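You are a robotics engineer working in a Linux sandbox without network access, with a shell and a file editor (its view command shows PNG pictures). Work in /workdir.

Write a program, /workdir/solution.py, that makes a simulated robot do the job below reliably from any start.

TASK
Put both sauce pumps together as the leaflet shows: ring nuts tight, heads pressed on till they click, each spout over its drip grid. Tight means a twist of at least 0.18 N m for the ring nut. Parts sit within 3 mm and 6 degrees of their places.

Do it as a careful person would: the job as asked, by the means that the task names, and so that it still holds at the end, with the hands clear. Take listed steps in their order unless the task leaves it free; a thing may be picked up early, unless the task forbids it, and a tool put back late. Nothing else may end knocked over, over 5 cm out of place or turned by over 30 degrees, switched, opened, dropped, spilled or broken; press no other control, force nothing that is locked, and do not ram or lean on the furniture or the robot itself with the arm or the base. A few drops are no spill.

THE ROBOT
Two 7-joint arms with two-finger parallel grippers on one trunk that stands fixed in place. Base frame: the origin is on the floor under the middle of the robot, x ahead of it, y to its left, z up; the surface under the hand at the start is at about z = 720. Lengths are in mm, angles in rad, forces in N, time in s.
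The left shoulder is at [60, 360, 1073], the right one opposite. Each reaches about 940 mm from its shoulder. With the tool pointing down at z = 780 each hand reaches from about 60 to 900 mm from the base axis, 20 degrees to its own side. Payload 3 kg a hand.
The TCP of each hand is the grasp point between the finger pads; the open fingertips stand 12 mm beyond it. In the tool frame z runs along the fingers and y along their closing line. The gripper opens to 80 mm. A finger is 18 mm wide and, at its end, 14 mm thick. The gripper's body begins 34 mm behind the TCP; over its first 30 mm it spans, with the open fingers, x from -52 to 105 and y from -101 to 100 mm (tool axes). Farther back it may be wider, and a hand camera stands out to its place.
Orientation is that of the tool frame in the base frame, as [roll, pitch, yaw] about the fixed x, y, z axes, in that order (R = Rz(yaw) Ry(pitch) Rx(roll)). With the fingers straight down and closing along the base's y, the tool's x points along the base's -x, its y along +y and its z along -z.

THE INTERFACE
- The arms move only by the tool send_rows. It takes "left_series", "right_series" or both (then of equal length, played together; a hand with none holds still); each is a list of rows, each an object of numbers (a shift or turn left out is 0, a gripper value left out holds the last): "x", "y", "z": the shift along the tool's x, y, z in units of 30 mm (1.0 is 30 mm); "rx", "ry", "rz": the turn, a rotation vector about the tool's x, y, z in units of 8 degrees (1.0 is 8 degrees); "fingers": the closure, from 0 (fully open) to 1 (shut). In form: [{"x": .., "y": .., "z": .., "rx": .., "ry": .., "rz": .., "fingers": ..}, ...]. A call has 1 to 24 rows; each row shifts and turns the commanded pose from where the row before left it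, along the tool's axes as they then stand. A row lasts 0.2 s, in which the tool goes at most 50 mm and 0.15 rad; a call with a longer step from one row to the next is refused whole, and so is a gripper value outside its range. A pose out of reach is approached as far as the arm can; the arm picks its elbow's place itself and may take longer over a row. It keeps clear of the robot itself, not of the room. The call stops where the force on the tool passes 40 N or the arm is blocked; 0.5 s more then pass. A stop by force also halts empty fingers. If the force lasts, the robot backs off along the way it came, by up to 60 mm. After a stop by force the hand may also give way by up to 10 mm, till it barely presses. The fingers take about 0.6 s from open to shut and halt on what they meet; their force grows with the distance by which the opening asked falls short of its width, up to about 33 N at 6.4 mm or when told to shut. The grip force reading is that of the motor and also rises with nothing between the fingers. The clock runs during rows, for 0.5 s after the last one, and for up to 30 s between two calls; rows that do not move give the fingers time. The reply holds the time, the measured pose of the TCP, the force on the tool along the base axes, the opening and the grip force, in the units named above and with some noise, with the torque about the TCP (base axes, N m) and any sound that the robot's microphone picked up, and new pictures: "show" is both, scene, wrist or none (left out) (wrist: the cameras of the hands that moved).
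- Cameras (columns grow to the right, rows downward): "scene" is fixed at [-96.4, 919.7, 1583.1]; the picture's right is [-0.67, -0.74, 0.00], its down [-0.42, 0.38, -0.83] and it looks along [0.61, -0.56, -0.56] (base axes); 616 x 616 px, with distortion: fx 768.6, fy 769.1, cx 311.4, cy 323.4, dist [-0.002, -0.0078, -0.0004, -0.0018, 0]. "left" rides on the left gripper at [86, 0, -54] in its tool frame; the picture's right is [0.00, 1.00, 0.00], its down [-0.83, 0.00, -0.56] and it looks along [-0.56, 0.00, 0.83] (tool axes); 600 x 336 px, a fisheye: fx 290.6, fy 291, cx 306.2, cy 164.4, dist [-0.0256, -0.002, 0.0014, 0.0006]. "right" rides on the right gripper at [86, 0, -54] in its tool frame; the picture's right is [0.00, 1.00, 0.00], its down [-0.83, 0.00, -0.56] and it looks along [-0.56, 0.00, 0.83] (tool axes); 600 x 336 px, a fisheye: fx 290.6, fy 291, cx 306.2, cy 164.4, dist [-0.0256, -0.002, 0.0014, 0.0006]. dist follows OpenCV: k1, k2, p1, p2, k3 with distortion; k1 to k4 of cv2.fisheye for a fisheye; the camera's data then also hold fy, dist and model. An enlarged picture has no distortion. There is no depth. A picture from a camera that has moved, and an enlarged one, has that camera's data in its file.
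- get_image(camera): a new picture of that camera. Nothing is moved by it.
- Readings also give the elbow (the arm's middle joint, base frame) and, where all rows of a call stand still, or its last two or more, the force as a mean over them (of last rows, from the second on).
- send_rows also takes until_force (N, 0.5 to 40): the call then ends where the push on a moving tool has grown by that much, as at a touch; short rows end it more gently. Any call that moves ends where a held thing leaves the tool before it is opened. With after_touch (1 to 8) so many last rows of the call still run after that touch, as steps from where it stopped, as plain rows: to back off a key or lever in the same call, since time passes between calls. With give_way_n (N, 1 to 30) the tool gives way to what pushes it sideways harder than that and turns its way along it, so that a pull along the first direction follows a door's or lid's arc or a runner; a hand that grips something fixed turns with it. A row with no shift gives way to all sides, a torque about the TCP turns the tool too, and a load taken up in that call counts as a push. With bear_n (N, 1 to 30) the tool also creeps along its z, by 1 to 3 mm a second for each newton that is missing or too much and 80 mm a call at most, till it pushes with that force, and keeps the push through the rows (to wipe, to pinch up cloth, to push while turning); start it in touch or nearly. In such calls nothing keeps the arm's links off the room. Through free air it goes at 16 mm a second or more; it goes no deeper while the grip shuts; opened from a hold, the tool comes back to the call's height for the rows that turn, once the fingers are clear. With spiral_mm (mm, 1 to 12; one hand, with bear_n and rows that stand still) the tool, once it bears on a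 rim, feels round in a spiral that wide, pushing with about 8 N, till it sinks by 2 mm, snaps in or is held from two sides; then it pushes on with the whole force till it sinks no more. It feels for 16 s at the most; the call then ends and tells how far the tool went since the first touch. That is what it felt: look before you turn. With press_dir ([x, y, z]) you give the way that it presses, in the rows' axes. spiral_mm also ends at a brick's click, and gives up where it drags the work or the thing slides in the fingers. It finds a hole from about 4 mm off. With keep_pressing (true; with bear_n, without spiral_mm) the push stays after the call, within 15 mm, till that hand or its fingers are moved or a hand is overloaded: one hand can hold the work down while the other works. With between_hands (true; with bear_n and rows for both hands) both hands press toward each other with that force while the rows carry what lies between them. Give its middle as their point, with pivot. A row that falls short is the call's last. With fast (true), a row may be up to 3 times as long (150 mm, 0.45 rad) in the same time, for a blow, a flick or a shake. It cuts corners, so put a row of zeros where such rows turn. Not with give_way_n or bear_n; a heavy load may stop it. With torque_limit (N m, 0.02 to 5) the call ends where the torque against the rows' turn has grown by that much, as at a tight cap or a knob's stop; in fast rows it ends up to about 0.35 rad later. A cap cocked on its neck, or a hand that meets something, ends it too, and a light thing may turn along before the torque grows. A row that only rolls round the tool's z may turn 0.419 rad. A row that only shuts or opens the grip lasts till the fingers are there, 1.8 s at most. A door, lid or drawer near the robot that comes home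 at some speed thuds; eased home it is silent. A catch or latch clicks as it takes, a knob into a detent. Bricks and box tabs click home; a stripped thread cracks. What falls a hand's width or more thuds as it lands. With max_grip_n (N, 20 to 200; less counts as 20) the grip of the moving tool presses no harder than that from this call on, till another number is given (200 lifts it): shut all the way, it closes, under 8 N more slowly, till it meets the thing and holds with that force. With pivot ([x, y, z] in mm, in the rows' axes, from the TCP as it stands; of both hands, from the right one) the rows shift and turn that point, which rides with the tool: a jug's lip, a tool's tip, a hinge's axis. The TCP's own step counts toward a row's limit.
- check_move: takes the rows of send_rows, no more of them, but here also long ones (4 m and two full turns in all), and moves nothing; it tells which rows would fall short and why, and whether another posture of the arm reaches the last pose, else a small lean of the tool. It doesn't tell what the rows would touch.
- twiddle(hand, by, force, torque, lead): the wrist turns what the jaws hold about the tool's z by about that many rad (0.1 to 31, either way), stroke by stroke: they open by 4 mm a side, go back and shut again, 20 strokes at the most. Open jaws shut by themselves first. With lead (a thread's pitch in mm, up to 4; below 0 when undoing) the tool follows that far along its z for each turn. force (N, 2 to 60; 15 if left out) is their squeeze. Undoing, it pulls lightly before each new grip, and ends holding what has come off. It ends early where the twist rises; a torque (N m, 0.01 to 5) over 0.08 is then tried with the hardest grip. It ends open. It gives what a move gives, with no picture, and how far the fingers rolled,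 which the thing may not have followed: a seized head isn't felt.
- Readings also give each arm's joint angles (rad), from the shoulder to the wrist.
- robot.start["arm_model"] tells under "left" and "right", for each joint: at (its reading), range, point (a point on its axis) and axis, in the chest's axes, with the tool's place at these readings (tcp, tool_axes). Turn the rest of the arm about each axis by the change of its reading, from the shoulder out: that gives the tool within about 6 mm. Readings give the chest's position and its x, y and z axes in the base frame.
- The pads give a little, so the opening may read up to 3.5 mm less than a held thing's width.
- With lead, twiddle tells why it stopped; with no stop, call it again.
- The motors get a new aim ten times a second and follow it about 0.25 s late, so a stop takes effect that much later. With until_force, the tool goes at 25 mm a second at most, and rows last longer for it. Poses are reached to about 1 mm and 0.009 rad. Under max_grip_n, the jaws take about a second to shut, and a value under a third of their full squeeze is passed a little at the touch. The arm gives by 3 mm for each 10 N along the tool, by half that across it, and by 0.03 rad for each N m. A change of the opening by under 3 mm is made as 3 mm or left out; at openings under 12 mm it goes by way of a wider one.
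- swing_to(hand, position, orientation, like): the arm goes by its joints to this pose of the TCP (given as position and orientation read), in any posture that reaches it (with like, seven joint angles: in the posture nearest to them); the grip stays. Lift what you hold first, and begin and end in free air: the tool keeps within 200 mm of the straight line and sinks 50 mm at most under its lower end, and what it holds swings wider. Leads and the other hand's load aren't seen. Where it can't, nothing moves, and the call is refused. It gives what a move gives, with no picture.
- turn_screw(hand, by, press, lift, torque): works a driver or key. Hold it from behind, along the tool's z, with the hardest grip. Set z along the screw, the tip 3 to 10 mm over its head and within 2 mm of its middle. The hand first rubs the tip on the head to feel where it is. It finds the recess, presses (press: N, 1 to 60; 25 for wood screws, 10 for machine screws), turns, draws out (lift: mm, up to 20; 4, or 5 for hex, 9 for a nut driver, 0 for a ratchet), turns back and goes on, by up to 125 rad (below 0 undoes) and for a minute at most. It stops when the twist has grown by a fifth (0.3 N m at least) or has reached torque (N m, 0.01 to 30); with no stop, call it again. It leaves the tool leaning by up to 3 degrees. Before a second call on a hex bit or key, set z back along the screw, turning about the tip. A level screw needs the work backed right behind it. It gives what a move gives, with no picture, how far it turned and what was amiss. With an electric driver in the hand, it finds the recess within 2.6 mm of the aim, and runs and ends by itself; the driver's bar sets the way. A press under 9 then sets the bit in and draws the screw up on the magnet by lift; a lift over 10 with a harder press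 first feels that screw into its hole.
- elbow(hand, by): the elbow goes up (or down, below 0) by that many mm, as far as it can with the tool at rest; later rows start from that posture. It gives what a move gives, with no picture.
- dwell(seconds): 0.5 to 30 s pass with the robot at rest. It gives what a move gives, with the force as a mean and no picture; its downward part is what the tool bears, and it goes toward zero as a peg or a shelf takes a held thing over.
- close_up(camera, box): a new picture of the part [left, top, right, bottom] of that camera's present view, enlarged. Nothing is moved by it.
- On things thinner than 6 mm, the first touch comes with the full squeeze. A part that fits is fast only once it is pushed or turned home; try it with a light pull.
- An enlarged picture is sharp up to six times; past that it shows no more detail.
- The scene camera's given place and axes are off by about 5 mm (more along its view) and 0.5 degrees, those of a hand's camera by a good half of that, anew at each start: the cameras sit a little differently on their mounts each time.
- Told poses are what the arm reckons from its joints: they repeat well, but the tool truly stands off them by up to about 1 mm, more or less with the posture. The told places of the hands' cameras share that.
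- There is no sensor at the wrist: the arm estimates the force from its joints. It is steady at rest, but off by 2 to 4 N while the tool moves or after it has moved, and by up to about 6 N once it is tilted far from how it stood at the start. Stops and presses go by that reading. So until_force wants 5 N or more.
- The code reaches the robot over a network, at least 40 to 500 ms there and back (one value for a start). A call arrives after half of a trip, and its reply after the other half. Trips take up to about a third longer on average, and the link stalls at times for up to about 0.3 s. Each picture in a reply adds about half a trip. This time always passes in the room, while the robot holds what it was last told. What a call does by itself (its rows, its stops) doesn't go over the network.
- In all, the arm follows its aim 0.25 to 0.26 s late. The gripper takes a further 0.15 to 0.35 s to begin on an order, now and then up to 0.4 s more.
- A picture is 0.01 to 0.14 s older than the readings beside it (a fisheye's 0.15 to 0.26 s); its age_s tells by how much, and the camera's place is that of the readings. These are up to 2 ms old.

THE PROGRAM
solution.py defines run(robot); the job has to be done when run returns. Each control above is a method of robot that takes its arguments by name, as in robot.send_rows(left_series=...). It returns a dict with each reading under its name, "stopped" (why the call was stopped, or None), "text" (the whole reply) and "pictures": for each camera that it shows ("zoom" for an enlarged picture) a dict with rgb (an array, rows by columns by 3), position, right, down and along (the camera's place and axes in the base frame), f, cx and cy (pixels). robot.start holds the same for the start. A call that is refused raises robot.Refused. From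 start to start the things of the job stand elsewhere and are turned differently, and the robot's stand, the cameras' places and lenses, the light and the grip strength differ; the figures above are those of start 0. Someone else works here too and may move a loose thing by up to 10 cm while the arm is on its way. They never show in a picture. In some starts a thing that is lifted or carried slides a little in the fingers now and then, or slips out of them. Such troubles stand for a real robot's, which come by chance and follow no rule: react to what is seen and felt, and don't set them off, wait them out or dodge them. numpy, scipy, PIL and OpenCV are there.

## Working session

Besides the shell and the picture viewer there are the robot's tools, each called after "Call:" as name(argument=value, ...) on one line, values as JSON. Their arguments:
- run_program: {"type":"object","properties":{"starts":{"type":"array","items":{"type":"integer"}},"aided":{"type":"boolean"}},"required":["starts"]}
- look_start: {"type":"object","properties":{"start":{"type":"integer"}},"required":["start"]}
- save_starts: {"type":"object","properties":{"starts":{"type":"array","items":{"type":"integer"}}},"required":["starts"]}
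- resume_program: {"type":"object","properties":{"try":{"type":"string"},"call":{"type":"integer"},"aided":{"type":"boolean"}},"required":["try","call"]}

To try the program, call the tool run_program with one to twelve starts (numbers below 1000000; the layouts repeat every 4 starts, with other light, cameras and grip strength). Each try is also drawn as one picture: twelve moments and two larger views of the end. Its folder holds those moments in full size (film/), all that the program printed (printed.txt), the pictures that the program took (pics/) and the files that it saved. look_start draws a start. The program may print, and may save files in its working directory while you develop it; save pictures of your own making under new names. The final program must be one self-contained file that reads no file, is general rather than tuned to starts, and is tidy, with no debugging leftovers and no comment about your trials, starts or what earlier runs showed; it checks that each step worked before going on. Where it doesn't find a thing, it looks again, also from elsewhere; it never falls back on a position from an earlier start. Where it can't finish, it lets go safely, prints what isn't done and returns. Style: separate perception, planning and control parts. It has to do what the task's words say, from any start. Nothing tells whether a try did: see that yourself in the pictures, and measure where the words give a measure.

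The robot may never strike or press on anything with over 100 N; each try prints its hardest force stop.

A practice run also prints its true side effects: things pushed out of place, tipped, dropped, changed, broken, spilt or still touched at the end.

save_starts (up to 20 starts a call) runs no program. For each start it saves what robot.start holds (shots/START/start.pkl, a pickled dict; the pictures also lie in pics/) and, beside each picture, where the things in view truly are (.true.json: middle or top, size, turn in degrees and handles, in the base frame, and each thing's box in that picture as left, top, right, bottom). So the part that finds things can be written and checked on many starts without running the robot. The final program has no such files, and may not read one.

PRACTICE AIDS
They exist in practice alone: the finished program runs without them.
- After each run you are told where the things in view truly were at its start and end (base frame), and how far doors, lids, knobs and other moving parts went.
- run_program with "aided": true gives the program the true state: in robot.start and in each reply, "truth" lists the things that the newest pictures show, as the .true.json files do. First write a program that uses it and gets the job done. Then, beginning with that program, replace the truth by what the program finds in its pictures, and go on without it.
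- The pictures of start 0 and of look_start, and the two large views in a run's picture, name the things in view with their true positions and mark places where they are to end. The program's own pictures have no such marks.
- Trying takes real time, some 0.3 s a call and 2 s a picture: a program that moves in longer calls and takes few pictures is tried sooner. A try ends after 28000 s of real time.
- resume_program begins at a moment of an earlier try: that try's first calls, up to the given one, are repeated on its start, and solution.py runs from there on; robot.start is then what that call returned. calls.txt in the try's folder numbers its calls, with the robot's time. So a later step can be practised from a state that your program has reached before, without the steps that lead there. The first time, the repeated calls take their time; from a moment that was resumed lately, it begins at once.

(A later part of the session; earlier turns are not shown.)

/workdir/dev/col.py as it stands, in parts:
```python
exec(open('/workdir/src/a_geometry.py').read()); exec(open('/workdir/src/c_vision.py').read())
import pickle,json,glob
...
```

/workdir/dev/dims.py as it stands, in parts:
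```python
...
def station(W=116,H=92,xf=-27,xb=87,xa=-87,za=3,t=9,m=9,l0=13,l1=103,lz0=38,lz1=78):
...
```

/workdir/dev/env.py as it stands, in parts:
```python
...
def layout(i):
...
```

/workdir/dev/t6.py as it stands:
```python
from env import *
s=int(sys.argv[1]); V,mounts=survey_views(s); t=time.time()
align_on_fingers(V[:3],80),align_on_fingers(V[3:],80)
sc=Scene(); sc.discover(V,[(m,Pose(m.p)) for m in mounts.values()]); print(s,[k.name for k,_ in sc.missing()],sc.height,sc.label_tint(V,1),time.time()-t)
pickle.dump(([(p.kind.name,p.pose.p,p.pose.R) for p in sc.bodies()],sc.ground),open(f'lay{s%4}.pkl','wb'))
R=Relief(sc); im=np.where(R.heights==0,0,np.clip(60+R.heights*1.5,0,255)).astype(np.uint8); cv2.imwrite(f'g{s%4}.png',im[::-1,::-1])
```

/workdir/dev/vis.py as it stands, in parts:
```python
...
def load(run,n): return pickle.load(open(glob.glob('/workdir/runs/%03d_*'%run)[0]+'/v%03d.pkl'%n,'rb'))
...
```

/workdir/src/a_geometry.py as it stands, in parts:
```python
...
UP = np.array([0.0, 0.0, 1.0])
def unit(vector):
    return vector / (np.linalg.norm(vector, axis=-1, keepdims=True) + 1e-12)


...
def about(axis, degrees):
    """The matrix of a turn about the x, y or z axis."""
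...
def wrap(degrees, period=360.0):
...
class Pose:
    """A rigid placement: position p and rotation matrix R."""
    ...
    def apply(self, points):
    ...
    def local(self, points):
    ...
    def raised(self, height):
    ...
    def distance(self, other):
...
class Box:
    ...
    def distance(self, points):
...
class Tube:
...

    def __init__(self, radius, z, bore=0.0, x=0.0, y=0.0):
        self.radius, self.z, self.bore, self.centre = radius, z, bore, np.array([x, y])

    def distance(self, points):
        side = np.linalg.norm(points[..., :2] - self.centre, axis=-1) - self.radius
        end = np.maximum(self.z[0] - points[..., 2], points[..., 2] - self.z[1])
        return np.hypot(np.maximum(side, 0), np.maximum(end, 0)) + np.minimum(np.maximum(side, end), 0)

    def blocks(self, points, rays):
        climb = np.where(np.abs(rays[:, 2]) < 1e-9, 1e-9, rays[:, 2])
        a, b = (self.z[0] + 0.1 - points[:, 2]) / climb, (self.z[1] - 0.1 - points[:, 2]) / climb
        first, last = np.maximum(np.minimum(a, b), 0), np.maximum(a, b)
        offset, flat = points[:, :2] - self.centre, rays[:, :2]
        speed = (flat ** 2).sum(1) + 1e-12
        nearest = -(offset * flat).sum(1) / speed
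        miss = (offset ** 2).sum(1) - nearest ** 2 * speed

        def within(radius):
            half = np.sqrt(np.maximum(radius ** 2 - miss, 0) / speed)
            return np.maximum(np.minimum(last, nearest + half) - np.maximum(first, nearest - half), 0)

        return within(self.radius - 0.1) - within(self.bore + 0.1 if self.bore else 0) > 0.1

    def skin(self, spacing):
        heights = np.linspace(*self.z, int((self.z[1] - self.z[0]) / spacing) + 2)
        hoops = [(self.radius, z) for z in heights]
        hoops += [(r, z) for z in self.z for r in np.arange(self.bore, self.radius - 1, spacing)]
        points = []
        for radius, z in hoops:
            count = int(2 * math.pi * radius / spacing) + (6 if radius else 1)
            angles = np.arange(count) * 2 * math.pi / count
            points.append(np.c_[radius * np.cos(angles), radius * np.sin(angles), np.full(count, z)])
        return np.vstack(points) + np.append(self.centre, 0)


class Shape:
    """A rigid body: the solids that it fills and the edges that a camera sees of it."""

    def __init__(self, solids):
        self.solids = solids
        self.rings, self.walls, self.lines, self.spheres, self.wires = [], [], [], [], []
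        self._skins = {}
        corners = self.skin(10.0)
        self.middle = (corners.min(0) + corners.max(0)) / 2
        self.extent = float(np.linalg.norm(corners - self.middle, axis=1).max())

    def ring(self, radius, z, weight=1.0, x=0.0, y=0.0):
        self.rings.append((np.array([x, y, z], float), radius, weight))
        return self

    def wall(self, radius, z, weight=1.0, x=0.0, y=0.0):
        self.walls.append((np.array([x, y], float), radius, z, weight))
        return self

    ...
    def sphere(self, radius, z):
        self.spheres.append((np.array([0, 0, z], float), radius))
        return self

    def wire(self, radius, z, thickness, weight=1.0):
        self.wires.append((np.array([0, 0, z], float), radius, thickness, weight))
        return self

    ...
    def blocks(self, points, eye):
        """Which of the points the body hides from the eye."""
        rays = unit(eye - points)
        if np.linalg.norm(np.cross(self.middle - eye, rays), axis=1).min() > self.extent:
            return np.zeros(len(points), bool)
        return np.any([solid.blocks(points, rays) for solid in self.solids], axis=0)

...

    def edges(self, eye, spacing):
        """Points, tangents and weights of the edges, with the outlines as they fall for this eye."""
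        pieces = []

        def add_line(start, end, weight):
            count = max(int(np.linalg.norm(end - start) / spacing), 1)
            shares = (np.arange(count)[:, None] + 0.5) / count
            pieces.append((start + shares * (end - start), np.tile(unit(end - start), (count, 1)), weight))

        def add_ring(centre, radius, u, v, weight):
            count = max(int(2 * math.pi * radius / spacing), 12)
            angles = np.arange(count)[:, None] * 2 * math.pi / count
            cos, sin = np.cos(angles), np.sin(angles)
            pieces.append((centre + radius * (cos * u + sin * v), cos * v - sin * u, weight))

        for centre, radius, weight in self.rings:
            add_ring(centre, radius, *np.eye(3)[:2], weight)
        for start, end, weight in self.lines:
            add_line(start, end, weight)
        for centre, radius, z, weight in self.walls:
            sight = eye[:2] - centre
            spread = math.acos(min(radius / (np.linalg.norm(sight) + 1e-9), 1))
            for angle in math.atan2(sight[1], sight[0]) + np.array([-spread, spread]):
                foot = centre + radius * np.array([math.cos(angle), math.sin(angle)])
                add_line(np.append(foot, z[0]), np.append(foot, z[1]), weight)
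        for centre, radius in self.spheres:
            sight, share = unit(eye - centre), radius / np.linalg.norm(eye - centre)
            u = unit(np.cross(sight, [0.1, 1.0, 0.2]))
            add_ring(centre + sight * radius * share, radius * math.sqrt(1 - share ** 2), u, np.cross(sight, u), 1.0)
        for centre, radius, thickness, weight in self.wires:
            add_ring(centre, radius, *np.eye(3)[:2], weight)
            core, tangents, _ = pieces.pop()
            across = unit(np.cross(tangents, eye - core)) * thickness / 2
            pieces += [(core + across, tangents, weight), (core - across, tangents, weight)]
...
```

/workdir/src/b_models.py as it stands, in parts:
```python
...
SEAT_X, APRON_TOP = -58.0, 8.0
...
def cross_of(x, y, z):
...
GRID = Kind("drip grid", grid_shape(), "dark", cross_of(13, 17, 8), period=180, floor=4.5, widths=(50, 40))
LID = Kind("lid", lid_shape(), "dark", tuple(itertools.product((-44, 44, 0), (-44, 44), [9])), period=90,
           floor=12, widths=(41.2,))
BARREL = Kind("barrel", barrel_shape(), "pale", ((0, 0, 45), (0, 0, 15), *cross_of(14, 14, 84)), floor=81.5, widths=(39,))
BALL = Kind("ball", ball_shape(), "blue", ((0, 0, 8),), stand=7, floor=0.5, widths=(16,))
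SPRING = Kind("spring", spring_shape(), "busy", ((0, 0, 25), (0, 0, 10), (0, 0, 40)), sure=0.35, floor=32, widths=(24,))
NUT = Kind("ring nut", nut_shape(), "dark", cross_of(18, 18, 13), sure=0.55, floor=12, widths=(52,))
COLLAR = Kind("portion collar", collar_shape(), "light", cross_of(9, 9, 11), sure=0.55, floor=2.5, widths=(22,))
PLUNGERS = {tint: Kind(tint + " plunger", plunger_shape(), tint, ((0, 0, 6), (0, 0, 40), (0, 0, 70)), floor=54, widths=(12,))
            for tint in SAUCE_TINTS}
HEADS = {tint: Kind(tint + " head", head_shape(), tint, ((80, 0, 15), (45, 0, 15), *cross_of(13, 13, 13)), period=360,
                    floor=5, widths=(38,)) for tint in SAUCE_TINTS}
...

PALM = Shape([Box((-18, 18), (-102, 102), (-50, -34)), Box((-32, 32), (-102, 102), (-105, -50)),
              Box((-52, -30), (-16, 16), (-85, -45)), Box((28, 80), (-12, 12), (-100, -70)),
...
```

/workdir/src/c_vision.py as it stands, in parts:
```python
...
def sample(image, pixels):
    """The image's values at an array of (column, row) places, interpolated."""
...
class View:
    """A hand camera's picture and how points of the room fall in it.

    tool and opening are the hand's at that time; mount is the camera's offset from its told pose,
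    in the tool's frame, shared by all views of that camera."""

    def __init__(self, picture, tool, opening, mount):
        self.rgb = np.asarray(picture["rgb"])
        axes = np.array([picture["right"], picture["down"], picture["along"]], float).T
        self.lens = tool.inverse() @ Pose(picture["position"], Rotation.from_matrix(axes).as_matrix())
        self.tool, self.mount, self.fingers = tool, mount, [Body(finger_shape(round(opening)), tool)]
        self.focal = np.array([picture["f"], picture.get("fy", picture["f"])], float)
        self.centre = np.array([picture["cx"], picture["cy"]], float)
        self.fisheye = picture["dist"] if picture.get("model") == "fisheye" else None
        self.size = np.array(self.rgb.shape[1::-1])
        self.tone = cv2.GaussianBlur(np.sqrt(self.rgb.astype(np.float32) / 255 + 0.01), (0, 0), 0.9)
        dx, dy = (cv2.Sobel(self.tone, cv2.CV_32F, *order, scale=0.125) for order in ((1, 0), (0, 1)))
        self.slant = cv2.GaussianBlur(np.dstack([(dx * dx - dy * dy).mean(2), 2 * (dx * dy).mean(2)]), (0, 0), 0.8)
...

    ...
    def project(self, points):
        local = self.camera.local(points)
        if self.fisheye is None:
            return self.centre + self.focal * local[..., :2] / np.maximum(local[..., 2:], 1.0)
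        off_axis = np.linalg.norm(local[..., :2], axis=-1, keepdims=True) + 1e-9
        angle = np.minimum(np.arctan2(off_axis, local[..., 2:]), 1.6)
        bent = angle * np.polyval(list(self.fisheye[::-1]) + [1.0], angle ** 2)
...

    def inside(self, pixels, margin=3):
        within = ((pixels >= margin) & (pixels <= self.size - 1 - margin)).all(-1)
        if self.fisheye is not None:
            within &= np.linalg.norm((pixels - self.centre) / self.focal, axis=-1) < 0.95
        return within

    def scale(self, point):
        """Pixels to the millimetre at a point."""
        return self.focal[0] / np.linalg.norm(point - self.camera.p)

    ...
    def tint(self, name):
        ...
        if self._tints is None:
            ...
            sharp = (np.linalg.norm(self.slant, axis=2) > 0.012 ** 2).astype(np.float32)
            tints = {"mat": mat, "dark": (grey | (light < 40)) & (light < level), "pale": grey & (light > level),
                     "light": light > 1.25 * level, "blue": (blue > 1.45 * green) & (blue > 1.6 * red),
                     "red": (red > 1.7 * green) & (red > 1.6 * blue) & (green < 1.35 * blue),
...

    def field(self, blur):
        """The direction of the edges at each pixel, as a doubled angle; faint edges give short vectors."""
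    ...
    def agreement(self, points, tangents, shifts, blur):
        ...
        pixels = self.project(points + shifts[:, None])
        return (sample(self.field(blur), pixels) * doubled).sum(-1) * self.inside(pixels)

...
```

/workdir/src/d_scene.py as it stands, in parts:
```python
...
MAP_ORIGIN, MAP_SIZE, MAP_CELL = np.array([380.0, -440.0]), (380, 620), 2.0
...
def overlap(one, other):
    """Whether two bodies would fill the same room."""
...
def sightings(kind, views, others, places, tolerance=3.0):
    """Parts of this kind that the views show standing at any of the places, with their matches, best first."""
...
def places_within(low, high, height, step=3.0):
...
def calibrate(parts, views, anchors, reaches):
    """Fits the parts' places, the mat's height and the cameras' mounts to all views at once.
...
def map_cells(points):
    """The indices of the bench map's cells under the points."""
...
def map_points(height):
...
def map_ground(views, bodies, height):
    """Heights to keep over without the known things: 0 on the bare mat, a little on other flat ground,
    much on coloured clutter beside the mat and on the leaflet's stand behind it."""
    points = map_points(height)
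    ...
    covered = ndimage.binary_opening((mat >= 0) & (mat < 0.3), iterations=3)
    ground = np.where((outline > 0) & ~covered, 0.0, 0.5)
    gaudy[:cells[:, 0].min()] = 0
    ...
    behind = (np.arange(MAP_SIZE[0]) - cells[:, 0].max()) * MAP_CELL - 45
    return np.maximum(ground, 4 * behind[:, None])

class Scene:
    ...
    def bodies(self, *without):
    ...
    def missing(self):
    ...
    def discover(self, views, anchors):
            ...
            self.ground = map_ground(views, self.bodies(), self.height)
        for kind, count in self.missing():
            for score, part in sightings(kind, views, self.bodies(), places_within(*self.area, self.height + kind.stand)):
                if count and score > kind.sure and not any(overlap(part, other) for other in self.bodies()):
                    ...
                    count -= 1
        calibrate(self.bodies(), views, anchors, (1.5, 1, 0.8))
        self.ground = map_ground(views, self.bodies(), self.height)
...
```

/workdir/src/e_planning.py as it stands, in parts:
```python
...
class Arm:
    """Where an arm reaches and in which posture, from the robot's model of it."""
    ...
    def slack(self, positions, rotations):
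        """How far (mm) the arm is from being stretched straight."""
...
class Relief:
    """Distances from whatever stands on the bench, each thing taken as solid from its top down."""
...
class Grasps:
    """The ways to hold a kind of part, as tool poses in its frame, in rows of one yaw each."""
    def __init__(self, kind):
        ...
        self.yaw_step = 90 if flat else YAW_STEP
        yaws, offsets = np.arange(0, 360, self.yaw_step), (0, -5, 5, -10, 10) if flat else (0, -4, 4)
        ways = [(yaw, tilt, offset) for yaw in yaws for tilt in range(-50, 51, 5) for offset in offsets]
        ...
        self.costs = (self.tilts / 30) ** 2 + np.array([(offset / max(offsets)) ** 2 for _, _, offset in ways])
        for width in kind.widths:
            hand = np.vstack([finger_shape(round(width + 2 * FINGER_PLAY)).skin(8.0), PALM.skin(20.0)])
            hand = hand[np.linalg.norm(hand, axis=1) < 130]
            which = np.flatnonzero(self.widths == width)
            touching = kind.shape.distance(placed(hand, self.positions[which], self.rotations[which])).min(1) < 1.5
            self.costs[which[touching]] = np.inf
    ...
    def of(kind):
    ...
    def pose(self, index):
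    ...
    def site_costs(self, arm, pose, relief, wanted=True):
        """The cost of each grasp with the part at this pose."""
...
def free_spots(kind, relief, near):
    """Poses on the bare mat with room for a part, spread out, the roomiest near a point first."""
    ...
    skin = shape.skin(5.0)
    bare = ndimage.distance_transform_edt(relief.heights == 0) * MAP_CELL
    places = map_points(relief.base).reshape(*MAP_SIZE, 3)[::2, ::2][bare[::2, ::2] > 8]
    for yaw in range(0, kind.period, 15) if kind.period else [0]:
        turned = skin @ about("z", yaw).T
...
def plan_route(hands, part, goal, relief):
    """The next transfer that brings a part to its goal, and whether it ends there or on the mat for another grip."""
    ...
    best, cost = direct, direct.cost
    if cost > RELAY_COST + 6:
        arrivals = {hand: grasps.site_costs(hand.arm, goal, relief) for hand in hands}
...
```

View /workdir/dev/m.png

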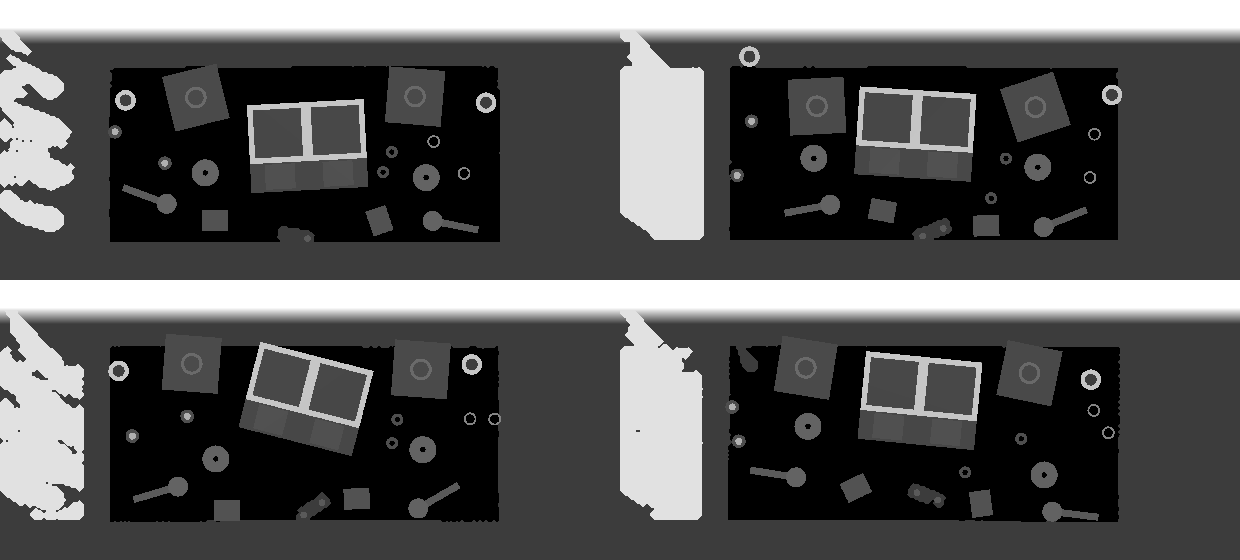

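```bash
cd /workdir/src; python3 - <<'E'
s=open('a_geometry.py').read()
a=s.index('    def edges(self, eye, spacing):')
s=s[:a]+'''    def edges(self, eye, spacing):
        """Points, tangents and weights of the edges, with the outlines as they fall for this eye."""
        spacing = 1.25 ** round(math.log(spacing, 1.25))
        if spacing not in self._fixed_edges:
            pieces = [along_ring(centre, radius, *np.eye(3)[:2], spacing, weight) for centre, radius, weight in self.rings]
            pieces += [along_line(start, end, spacing, weight) for start, end, weight in self.lines]
            self._fixed_edges[spacing] = [np.vstack(pieces)] if pieces else []
        pieces = list(self._fixed_edges[spacing])
        for radius, z, weight in self.walls:
            spread = math.acos(min(radius / (math.hypot(*eye[:2]) + 1e-9), 1))
            for angle in math.atan2(eye[1], eye[0]) + np.array([-spread, spread]):
                foot = radius * np.array([math.cos(angle), math.sin(angle), 0])
                pieces.append(along_line(foot + z[0] * UP, foot + z[1] * UP, spacing, weight))
        for centre, radius in self.spheres:
            sight, share = unit(eye - centre), radius / np.linalg.norm(eye - centre)
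            u = unit(np.cross(sight, [0.1, 1.0, 0.2]))
            pieces.append(along_ring(centre + sight * radius * share, radius * math.sqrt(1 - share ** 2),
                                     u, np.cross(sight, u), spacing, 1.0))
        for centre, radius, thickness in self.wires:
            core = along_ring(centre, radius, *np.eye(3)[:2], spacing, 1.0)
            across = np.zeros_like(core)
            across[:, :3] = unit(np.cross(core[:, 3:6], eye - core[:, :3])) * thickness / 2
            pieces += [core + across, core - across]
        edges = np.vstack(pieces)
        return edges[:, :3], edges[:, 3:6], edges[:, 6]
'''
s=s.replace('''class Shape:''','''def along_line(start, end, spacing, weight):
    """Rows of a point, a tangent and a weight."""
    length = math.dist(start, end)
    count = max(int(length / spacing), 1)
    rows = np.empty((count, 7))
    rows[:, :3] = start + (np.arange(count)[:, None] + 0.5) / count * (end - start)
    rows[:, 3:6], rows[:, 6] = (end - start) / length, weight
    return rows


def along_ring(centre, radius, u, v, spacing, weight):
    count = max(int(2 * math.pi * radius / spacing), 12)
    angles = np.arange(count)[:, None] * 2 * math.pi / count
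    cos, sin = np.cos(angles), np.sin(angles)
    return np.hstack([centre + radius * (cos * u + sin * v), cos * v - sin * u, np.full((count, 1), weight)])


class Shape:''')
s=s.replace("self._skins = {}\n","self._skins, self._fixed_edges = {}, {}\n")
s=s.replace('''    def ring(self, radius, z, weight=1.0, x=0.0, y=0.0):
        self.rings.append((np.array([x, y, z], float), radius, weight))''','''    def ring(self, radius, z, weight=1.0):
        self.rings.append((z * UP, radius, weight))''')
s=s.replace('''    def wall(self, radius, z, weight=1.0, x=0.0, y=0.0):
        self.walls.append((np.array([x, y], float), radius, z, weight))''','''    def wall(self, radius, z, weight=1.0):
        self.walls.append((radius, z, weight))''')
s=s.replace("self.spheres.append((np.array([0, 0, z], float), radius))","self.spheres.append((z * UP, radius))")
s=s.replace('''    def wire(self, radius, z, thickness, weight=1.0):
        self.wires.append((np.array([0, 0, z], float), radius, thickness, weight))''','''    def wire(self, radius, z, thickness):
        self.wires.append((z * UP, radius, thickness))''')
s=s.replace('''        rays = unit(eye - points)
        if np.linalg.norm(np.cross(self.middle - eye, rays), axis=1).min() > self.extent:
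''','''        rays, offset = unit(eye - points), self.middle - eye
        if offset @ offset - ((rays @ offset) ** 2).max() > self.extent ** 2:
''')
s=s.replace('''    def __init__(self, radius, z, bore=0.0, x=0.0, y=0.0):
        self.radius, self.z, self.bore, self.centre = radius, z, bore, np.array([x, y])
''','''    def __init__(self, radius, z, bore=0.0):
        self.radius, self.z, self.bore = radius, z, bore
''').replace("np.linalg.norm(points[..., :2] - self.centre, axis=-1)","np.hypot(points[..., 0], points[..., 1])").replace("points[:, :2] - self.centre, rays","points[:, :2], rays").replace(" + np.append(self.centre, 0)","")
s=s.replace("return vector / (np.linalg.norm(vector, axis=-1, keepdims=True) + 1e-12)",'return vector / (np.sqrt(np.einsum("...i,...i", vector, vector))[..., None] + 1e-12)')
open('a_geometry.py','w').write(s)
s=open('c_vision.py').read()
a=s.index('    def inside'); b=s.index('    def scale')
s=s[:a]+'''    def inside(self, pixels, margin=3):
        columns, rows = pixels[..., 0], pixels[..., 1]
        return (columns >= margin) & (rows >= margin) & (columns < self.size[0] - margin) & (rows < self.size[1] - margin)

'''+s[b:]
a=s.index('        if self.fisheye is None:'); b=s.index('    def inside')
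s=s[:a]+'''        return self.centre + self.focal * local[..., :2] / np.maximum(local[..., 2:], 1.0)

'''+s[b:]
s=s.replace('''        self.focal = np.array([picture["f"], picture.get("fy", picture["f"])], float)
        self.centre = np.array([picture["cx"], picture["cy"]], float)
        self.fisheye = picture["dist"] if picture.get("model") == "fisheye" else None
''','''        self.focal, self.centre = picture["f"], np.array([picture["cx"], picture["cy"]], float)
''').replace("self.focal[0]","self.focal").replace("A hand camera's picture and","A hand camera's enlarged picture and")
s=s.replace("return (sample(self.field(blur), pixels) * doubled).sum(-1) * self.inside(pixels)",'return np.einsum("sij,ij->si", sample(self.field(blur), pixels), doubled) * self.inside(pixels)')
s=s.replace('''"pale": grey & (light > level),
                     "light"''','''"not mat": ~mat,
                     "light"''')
open('c_vision.py','w').write(s)
s=open('b_models.py').read()
s=s.replace('"pale", ((0, 0, 45), (0, 0, 15), *cross_of(14, 14, 84))','"not mat", (*cross_of(14, 14, 84), *cross_of(11, 11, 12))')
open('b_models.py','w').write(s)
s=open('d_scene.py').read()
a=s.index('        for kind, count in self.missing():\n            for score'); b=s.index('        calibrate(self.bodies()')
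s=s[:a]+'''        for _ in range(2):
            for kind, count in self.missing():
                for score, part in sightings(kind, views, self.bodies(), places_within(*self.area, self.height + kind.stand)):
                    if count and score > kind.sure and not any(overlap(part, other) for other in self.bodies()):
                        self.parts.append(part)
                        count -= 1
'''+s[b:]
open('d_scene.py','w').write(s)
E
cd ../dev; (python3 t6.py 8; python3 t6.py 17)& (python3 t6.py 10; python3 t6.py 3); wait
cat > t7.py <<'E'
from env import *
class H:
    def __init__(s,st,side): s.arm=Arm(st,side); s.side=side
for L in [int(a) for a in sys.argv[1:]]:
    sc=layout(L); st=pickle.load(open(f'/workdir/shots/{L}/start.pkl','rb')); hands=[H(st,'left'),H(st,'right')]
    steps=[(GRID,SEAT_X,8),(LID,29,85),(BARREL,29,36),(BALL,29,128),(SPRING,29,98),(PLUNGERS,29,96),(NUT,29,106),(COLLAR,29,132),(HEADS,29,155)]
    for K,x,z in steps:
        for side,tint in ((1,'red'),(-1,'yellow')):
            kind=K[tint] if isinstance(K,dict) else K
            goal=sc.station.pose@Pose((x,side*58,z),about('z',180 if K is HEADS else 0))
            part=max([p for p in sc.parts if p.kind is kind and not p.fitted],key=lambda p:side*p.pose.p[1])
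            for n in range(3):
                t=time.time(); ex=[p for p in sc.parts if p.fitted and p.kind in PLUNGERS.values() and np.linalg.norm((p.pose.p-goal.p)[:2])<9]
                rel=Relief(sc,part,*ex); T,fin=plan_route(hands,part,goal,rel)
                if T is None: print(L,kind.name,'NO PLAN'); break
                a,b=part.pose@T.grasp,T.goal@T.grasp
                tilt=np.degrees(np.arcsin(-T.grasp.R[2,0]))
                print(L,kind.name[-6:],T.hand.side[0],'c%.1f'%T.cost,'tilt %.0f off %.0f'%(tilt,np.linalg.norm(T.grasp.p[:2])),'yaw %.0f %.0f'%(wrap(a.yaw+180),wrap(b.yaw+180)),'slack %.0f %.0f'%tuple(T.hand.arm.slack(q.p,q.R) for q in (a,b)),'' if fin else 'SPOT %s'%T.goal.p[:2].round(),'%.1fs'%(time.time()-t))
                part.pose=T.goal
                if fin: break
            part.pose=goal; part.fitted=True
            if K in(BALL,SPRING): part.pose=goal.raised(45-z)
E
python3 t7.py 0 1 > o1.txt & python3 t7.py 2 3 > o2.txt; wait; paste o1.txt o2.txt | column -t -s$'\t' | cut -c1-190
```

```text
10 [] 722.909477738372 red 20.731905937194824
8 [] 722.7948648784062 red 20.970988035202026
3 [] 722.1060801905548 red 20.4548397064209
17 [] 722.6246745654013 red 22.08207368850708Traceback (most recent call last):
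  File "/workdir/dev/t7.py", line 14, in <module>
    rel=Relief(sc,part,*ex); T,fin=plan_route(hands,part,goal,rel)
                                   ~~~~~~~~~~^^^^^^^^^^^^^^^^^^^^^
  File "/workdir/src/e_planning.py", line 208, in plan_route
    for spot in itertools.islice(free_spots(part.kind, relief, between), 10):
                ~~~~~~~~~~~~~~~~^^^^^^^^^^^^^^^^^^^^^^^^^^^^^^^^^^^^^^^^^^^^
  File "/workdir/src/e_planning.py", line 187, in free_spots
    left = places[bare[map_cells(places[:, None] + foot)].min(1) > 3]
                  ~~~~~~~~~~~~~~~~~~~~~~~~~~~~~~~~~~~~~~~~~~~^^^
    return umr_minimum(a, axis, None, out, keepdims, initial, where)
ValueError: zero-size array to reduction operation minimum which has no identity
Traceback (most recent call last):
  File "/workdir/dev/t7.py", line 14, in <module>
    rel=Relief(sc,part,*ex); T,fin=plan_route(hands,part,goal,rel)
                                   ~~~~~~~~~~^^^^^^^^^^^^^^^^^^^^^
  File "/workdir/src/e_planning.py", line 208, in plan_route
    for spot in itertools.islice(free_spots(part.kind, relief, between), 10):
                ~~~~~~~~~~~~~~~~^^^^^^^^^^^^^^^^^^^^^^^^^^^^^^^^^^^^^^^^^^^^
  File "/workdir/src/e_planning.py", line 187, in free_spots
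    left = places[bare[map_cells(places[:, None] + foot)].min(1) > 3]
                  ~~~~~~~~~~~~~~~~~~~~~~~~~~~~~~~~~~~~~~~~~~~^^^
ValueError: zero-size array to reduction operation minimum which has no identity
bash: column: command not found
```

```bash
cd /workdir/dev; sed -i 's/    if cost > RELAY_COST + 6:/    if cost > RELAY_COST + 6 and not part.kind.stand:/' ../src/e_planning.py; python3 t7.py 0 1 > o1.txt & python3 t7.py 2 3 > o2.txt; wait; cat o1.txt o2.txt
```

```text
0 drip grid NO PLAN
0 drip grid NO PLAN
0 lid l c1.2 tilt 15 off 0 yaw 34 23 slack 30 105  1.0s
0 lid r c18.0 tilt -35 off 0 yaw -165 -157 slack 9 14  1.1s
0 barrel l c0.8 tilt 15 off 0 yaw 10 -7 slack 33 114  0.9s
0 barrel r c2.6 tilt 40 off 0 yaw 10 33 slack 86 25  0.3s
0 ball l c0.6 tilt 5 off 0 yaw -60 -27 slack 255 82  0.8s
0 ball NO PLAN
0 spring l c1.3 tilt 25 off 0 yaw -40 -7 slack 34 142  0.9s
0 spring l c0.9 tilt 15 off 0 yaw -40 -17 slack 31 83  0.6s
0 lunger l c0.2 tilt 5 off 0 yaw 10 -7 slack 137 83  0.7s
0 lunger l c0.7 tilt 10 off 0 yaw 70 -27 slack 57 67  0.8s
0 ng nut l c0.7 tilt 5 off 0 yaw -30 -27 slack 154 82  0.8s
0 ng nut l c1.0 tilt 10 off 0 yaw -60 -37 slack 59 65  0.6s
0 collar l c5.5 tilt -25 off 4 yaw -90 -97 slack 21 57  0.7s
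0 collar l c2.2 tilt 25 off 0 yaw 40 -47 slack 44 100  0.5s
0 d head l c0.7 tilt -0 off 0 yaw 29 -47 slack 93 65  1.0s
0 w head l c1.2 tilt 10 off 0 yaw -80 33 slack 190 54  0.7s
1 drip grid NO PLAN
1 drip grid NO PLAN
1 lid l c1.8 tilt 25 off 0 yaw -57 26 slack 41 99  0.4s
1 lid l c14.8 tilt -45 off 4 yaw 168 -124 slack 12 48  1.0s
1 barrel l c11.1 tilt 50 off 4 yaw 20 -4 slack 8 148  0.4s
1 barrel r c8.0 tilt 50 off 4 yaw 20 36 slack 82 11  0.4s
1 ball l c0.4 tilt 5 off 0 yaw -40 -14 slack 252 55  0.7s
1 ball NO PLAN
1 spring l c0.9 tilt 15 off 0 yaw -40 -14 slack 31 87  0.5s
1 spring r c8.6 tilt -50 off 4 yaw 130 -154 slack 72 13  0.6s
1 lunger l c0.7 tilt 10 off 0 yaw 80 -4 slack 137 72  0.6s
1 lunger l c0.8 tilt 10 off 0 yaw 60 -34 slack 48 55  0.5s
1 ng nut l c0.8 tilt 10 off 0 yaw -20 -34 slack 139 68  0.7s
1 ng nut l c1.1 tilt 10 off 0 yaw -60 -44 slack 50 52  0.5s
1 collar l c0.5 tilt 5 off 0 yaw 0 -34 slack 133 54  0.7s
1 collar l c1.1 tilt 10 off 0 yaw 30 -44 slack 53 53  0.6s
1 d head l c1.4 tilt -10 off 0 yaw -18 -134 slack 81 58  0.4s
1 w head l c0.8 tilt 10 off 0 yaw -49 26 slack 220 48  0.3s
2 drip grid NO PLAN
2 drip grid NO PLAN
2 lid l c3.3 tilt 25 off 0 yaw -34 -44 slack 18 54  0.9s
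2 lid NO PLAN
2 barrel l c1.7 tilt 25 off 0 yaw 40 -14 slack 30 70  0.7s
2 barrel r c9.7 tilt 50 off 4 yaw 50 36 slack 42 9  0.4s
2 ball NO PLAN
2 ball l c0.6 tilt 15 off 0 yaw -20 -14 slack 243 48  0.6s
2 spring l c7.3 tilt 40 off 4 yaw -30 -14 slack 16 102  0.6s
2 spring r c9.2 tilt -50 off 4 yaw 120 -154 slack 74 11  0.5s
2 lunger l c0.7 tilt 15 off 0 yaw -20 -4 slack 115 45  0.7s
2 lunger l c0.9 tilt 15 off 0 yaw 60 -4 slack 126 47  0.8s
2 ng nut l c1.2 tilt 15 off 0 yaw -10 -34 slack 195 39  0.7s
2 ng nut l c1.3 tilt 15 off 0 yaw -60 6 slack 61 43  0.5s
2 collar l c1.2 tilt 15 off 0 yaw 10 -34 slack 74 40  0.8s
2 collar l c2.1 tilt 25 off 0 yaw 30 6 slack 29 69  0.5s
2 d head l c2.1 tilt -20 off 0 yaw -10 -144 slack 58 41  0.8s
2 w head l c1.0 tilt 15 off 0 yaw -54 6 slack 219 44  0.8s
3 drip grid NO PLAN
3 drip grid NO PLAN
3 lid l c5.0 tilt 20 off 0 yaw 41 -46 slack 17 56  0.3s
3 lid NO PLAN
3 barrel l c1.5 tilt 25 off 0 yaw 30 -6 slack 28 84  0.3s
3 barrel r c0.8 tilt 20 off 0 yaw 20 40 slack 38 191 SPOT [596.  48.] 3.7s
3 barrel l c0.6 tilt 15 off 0 yaw -30 -16 slack 231 45  0.7s
3 ball NO PLAN
3 ball NO PLAN
3 spring r c0.4 tilt 5 off 0 yaw 20 40 slack 48 163 SPOT [592.  16.] 3.5s
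3 spring l c0.5 tilt 10 off 0 yaw -30 -6 slack 195 43  0.6s
3 spring l c4.8 tilt 40 off 4 yaw -30 -6 slack 16 102  0.4s
3 lunger l c0.9 tilt 15 off 0 yaw 70 -6 slack 124 59  0.4s
3 lunger l c1.2 tilt 15 off 0 yaw 80 -6 slack 47 46  0.4s
3 ng nut l c1.1 tilt 10 off 0 yaw -20 -36 slack 114 38  0.6s
3 ng nut l c1.2 tilt 15 off 0 yaw -20 -46 slack 105 39  0.5s
3 collar l c0.6 tilt 15 off 0 yaw -20 -26 slack 171 56  0.6s
3 collar l c1.1 tilt 15 off 0 yaw 10 -46 slack 57 39  0.4s
3 d head l c1.3 tilt 15 off 0 yaw 33 -56 slack 122 42  0.4s
3 w head l c1.4 tilt 15 off 0 yaw -79 14 slack 181 39  0.5s
```

```bash
cd /workdir/dev; cat > t8.py <<'E'
from env import *
for L in range(4):
    sc=layout(L); st=pickle.load(open(f'/workdir/shots/{L}/start.pkl','rb')); arm=Arm(st,'right')
    for g in [p for p in sc.parts if p.kind is GRID]: g.pose=sc.station.pose@Pose((-58,58,8))
    part=min([p for p in sc.parts if p.kind is LID],key=lambda p:p.pose.p[1]); G=Grasps.of(LID); rel=Relief(sc,part)
    P,R=part.pose.apply(G.positions),part.pose.R@G.rotations
    sl=arm.slack(P,R); c=G.site_costs(arm,part.pose,rel); i=c.argmin()
    print(L,part.pose.p,'max slack',sl.max().round(1),G.tilts[sl.argmax()],'feasible',np.isfinite(c).sum(),'best',c[i].round(1),G.tilts[i],sl[i].round(1), 'static ok tilts',np.unique(G.tilts[np.isfinite(G.costs)]))
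    print([(s.p[:2].round().tolist(),round(s.yaw)) for s in itertools.islice(free_spots(LID,rel,np.array([540,0,723])),10)])
E
python3 t8.py
```

```text
0 [865.75 -31.13 722.43] max slack 19.3 45 feasible 3 best 12.7 -35 9.3 static ok tilts [-50 -45 -40 -35 -30 -25 -20 -15 -10  -5   0   5  10  15  20  25  30  35  40  45  50]
[([884.0, -28.0], 0), ([884.0, -56.0], 0), ([864.0, -12.0], 15), ([868.0, -76.0], 0), ([860.0, -40.0], 15), ([636.0, 24.0], 15), ([628.0, 56.0], 0), ([628.0, 84.0], 0), ([836.0, -16.0], 45), ([884.0, 4.0], 0)]
1 [844.76 -31.8  722.4 ] max slack 37.7 45 feasible 115 best 1.4 30 25.9 static ok tilts [-50 -45 -40 -35 -30 -25 -20 -15 -10  -5   0   5  10  15  20  25  30  35  40  45  50]
[([856.0, -20.0], 0), ([856.0, -48.0], 75), ([880.0, -12.0], 0), ([880.0, -40.0], 0), ([840.0, 0.0], 0), ([880.0, -68.0], 0), ([832.0, -56.0], 75), ([856.0, -76.0], 30), ([832.0, -28.0], 0), ([632.0, 276.0], 0)]
2 [880.22 -42.86 722.59] max slack 10.9 -45 feasible 0 best inf -50 -173.9 static ok tilts [-50 -45 -40 -35 -30 -25 -20 -15 -10  -5   0   5  10  15  20  25  30  35  40  45  50]
[([632.0, 64.0], 0), ([648.0, 268.0], 60), ([880.0, -36.0], 0), ([652.0, 48.0], 60), ([660.0, 244.0], 60), ([648.0, 84.0], 15), ([844.0, -60.0], 30), ([676.0, 272.0], 75), ([860.0, -20.0], 75), ([676.0, 224.0], 75)]
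3 [872.7  -19.94 721.32] max slack 9.0 -45 feasible 0 best inf -50 -198.2 static ok tilts [-50 -45 -40 -35 -30 -25 -20 -15 -10  -5   0   5  10  15  20  25  30  35  40  45  50]
[([632.0, 316.0], 0), ([852.0, -24.0], 0), ([880.0, -24.0], 0), ([652.0, 332.0], 75), ([652.0, 300.0], 0), ([832.0, -8.0], 0), ([832.0, -40.0], 0), ([860.0, -48.0], 0), ([640.0, 356.0], 75), ([632.0, 284.0], 0)]
```

```bash
cd /workdir/src; python3 - <<'E'
s=open('d_scene.py').read()
s=s.replace("ground = np.where((outline > 0) & ~covered, 0.0, 0.5)","ground = np.where(outline > 0, 0.5 * covered, -1.0)")
s=s.replace("return np.maximum(ground, 4 * behind[:, None])","return np.where(behind[:, None] > 0, np.maximum(ground, 4 * behind[:, None]), ground)")
s=s.replace('''"""Heights to keep over without the known things: 0 on the bare mat, a little on other flat ground,
    much on coloured clutter beside the mat and on the leaflet's stand behind it."""''','''"""The ground's heights without the known things: 0 on the bare mat, less beside it, a little more where
    something flat covers it, and much on coloured clutter beside it and on the leaflet's stand behind it."""''')
open('d_scene.py','w').write(s)
s=open('b_models.py').read()
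s=s.replace("Box((-32, 32), (-102, 102), (-105, -50)),","Box((-25, 25), (-102, 102), (-75, -50)),\n              Box((-32, 32), (-102, 102), (-105, -75)),")
open('b_models.py','w').write(s)
s=open('e_planning.py').read()
s=s.replace('''    bare = ndimage.distance_transform_edt(relief.heights == 0) * MAP_CELL
    places = map_points(relief.base).reshape(*MAP_SIZE, 3)[::2, ::2][bare[::2, ::2] > 8]
''','''    borne = ndimage.distance_transform_edt(relief.heights == 0) * MAP_CELL > 8 + 0.12 * shape.extent
    flat = ndimage.distance_transform_edt(relief.heights <= 0) * MAP_CELL > 3
    places = map_points(relief.base).reshape(*MAP_SIZE, 3)[::2, ::2][borne[::2, ::2]]
''').replace("left = places[bare[map_cells(places[:, None] + foot)].min(1) > 3]","left = places[flat[map_cells(places[:, None] + foot)].all(1)]")
s=s.replace("(0, -5, 5, -10, 10) if flat else (0, -4, 4)","(0, -5, 5, -10, 10) if flat else (0, -4, 4, -7, 7)")
s=s.replace('''        for width in kind.widths:
            hand = np.vstack''','''        shortfall = np.array([-offset * np.sign(tilt) for _, tilt, offset in ways])
        self.costs[(shortfall < 0) | (shortfall > 4 + np.abs(self.tilts) * (0.4 if flat else 0.1))] = np.inf
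        for width in kind.widths:
            hand = np.vstack''').replace("which = np.flatnonzero(self.widths == width)\n","which = np.flatnonzero(np.isfinite(self.costs) & (self.widths == width))\n")
open('e_planning.py','w').write(s)
E
cd ../dev; (python3 t6.py 8; python3 t6.py 17)& (python3 t6.py 10; python3 t6.py 3); wait; cat > t8.py <<'E'
from env import *
for L in range(4):
    sc=layout(L); st=pickle.load(open(f'/workdir/shots/{L}/start.pkl','rb')); arm=Arm(st,'right')
    for g in [p for p in sc.parts if p.kind is GRID]: g.pose=sc.station.pose@Pose((-58,58,8))
    part=min([p for p in sc.parts if p.kind is LID],key=lambda p:p.pose.p[1]); G=Grasps.of(LID)
    P,R=part.pose.apply(G.positions),part.pose.R@G.rotations; sl=arm.slack(P,R)
    for o in [None]+[o for o in sc.bodies(part) if o.pose.distance(part.pose)<260 and o is not sc.station]:
        rel=Relief(sc,part,o); c=G.site_costs(arm,part.pose,rel); i=c.argmin()
        if o is None or c[i]<c0-1: print(L,'without',o and o.kind.name,'feasible',np.isfinite(c).sum(),'best',c[i].round(1),G.tilts[i],np.linalg.norm(G.positions[i,:2]).round(),sl[i].round(1))
        if o is None: c0=c[i]
    print([(s.p[:2].round().tolist(),round(s.yaw)) for s in itertools.islice(free_spots(LID,Relief(sc,part),np.array([540,0,723])),10)])
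E
python3 t8.py
```

```text
10 [] 722.909477738372 red 20.59003758430481
8 [] 722.7948648784062 red 22.3717098236084
3 [] 722.1060801905548 red 20.338854789733887
17 [] 722.6246745654013 red 21.140946626663208
0 without None feasible 3 best 21.8 35 0.0 4.7
0 without barrel feasible 8 best 5.1 35 7.0 10.9
0 without spring feasible 13 best 5.2 -50 7.0 21.8
[([592.0, 48.0], 15), ([592.0, 76.0], 0), ([592.0, 352.0], 30), ([884.0, -28.0], 0), ([884.0, -56.0], 0), ([616.0, 36.0], 15), ([608.0, 96.0], 0), ([596.0, 324.0], 75), ([592.0, 20.0], 15), ([616.0, 64.0], 0)]
1 without None feasible 107 best 1.3 30 7.0 28.8
[([856.0, -20.0], 0), ([856.0, -48.0], 75), ([880.0, -12.0], 0), ([880.0, -40.0], 0), ([612.0, 284.0], 75), ([840.0, 0.0], 0), ([880.0, -68.0], 0), ([832.0, -56.0], 75), ([856.0, -76.0], 30), ([832.0, -28.0], 0)]
2 without None feasible 0 best inf -50 0.0 -173.9
2 without barrel feasible 24 best 4.6 -50 7.0 13.4
[([604.0, 64.0], 0), ([632.0, 64.0], 0), ([648.0, 268.0], 60), ([880.0, -36.0], 0), ([604.0, 284.0], 0), ([652.0, 48.0], 60), ([660.0, 244.0], 60), ([648.0, 84.0], 15), ([844.0, -60.0], 30), ([604.0, 312.0], 0)]
3 without None feasible 0 best inf -50 0.0 -198.2
3 without barrel feasible 20 best 5.8 -50 7.0 11.5
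[([604.0, 316.0], 0), ([632.0, 316.0], 0), ([852.0, -24.0], 0), ([880.0, -24.0], 0), ([652.0, 332.0], 75), ([600.0, 44.0], 15), ([652.0, 300.0], 0), ([616.0, 340.0], 0), ([616.0, 292.0], 0), ([832.0, -8.0], 0)]
```

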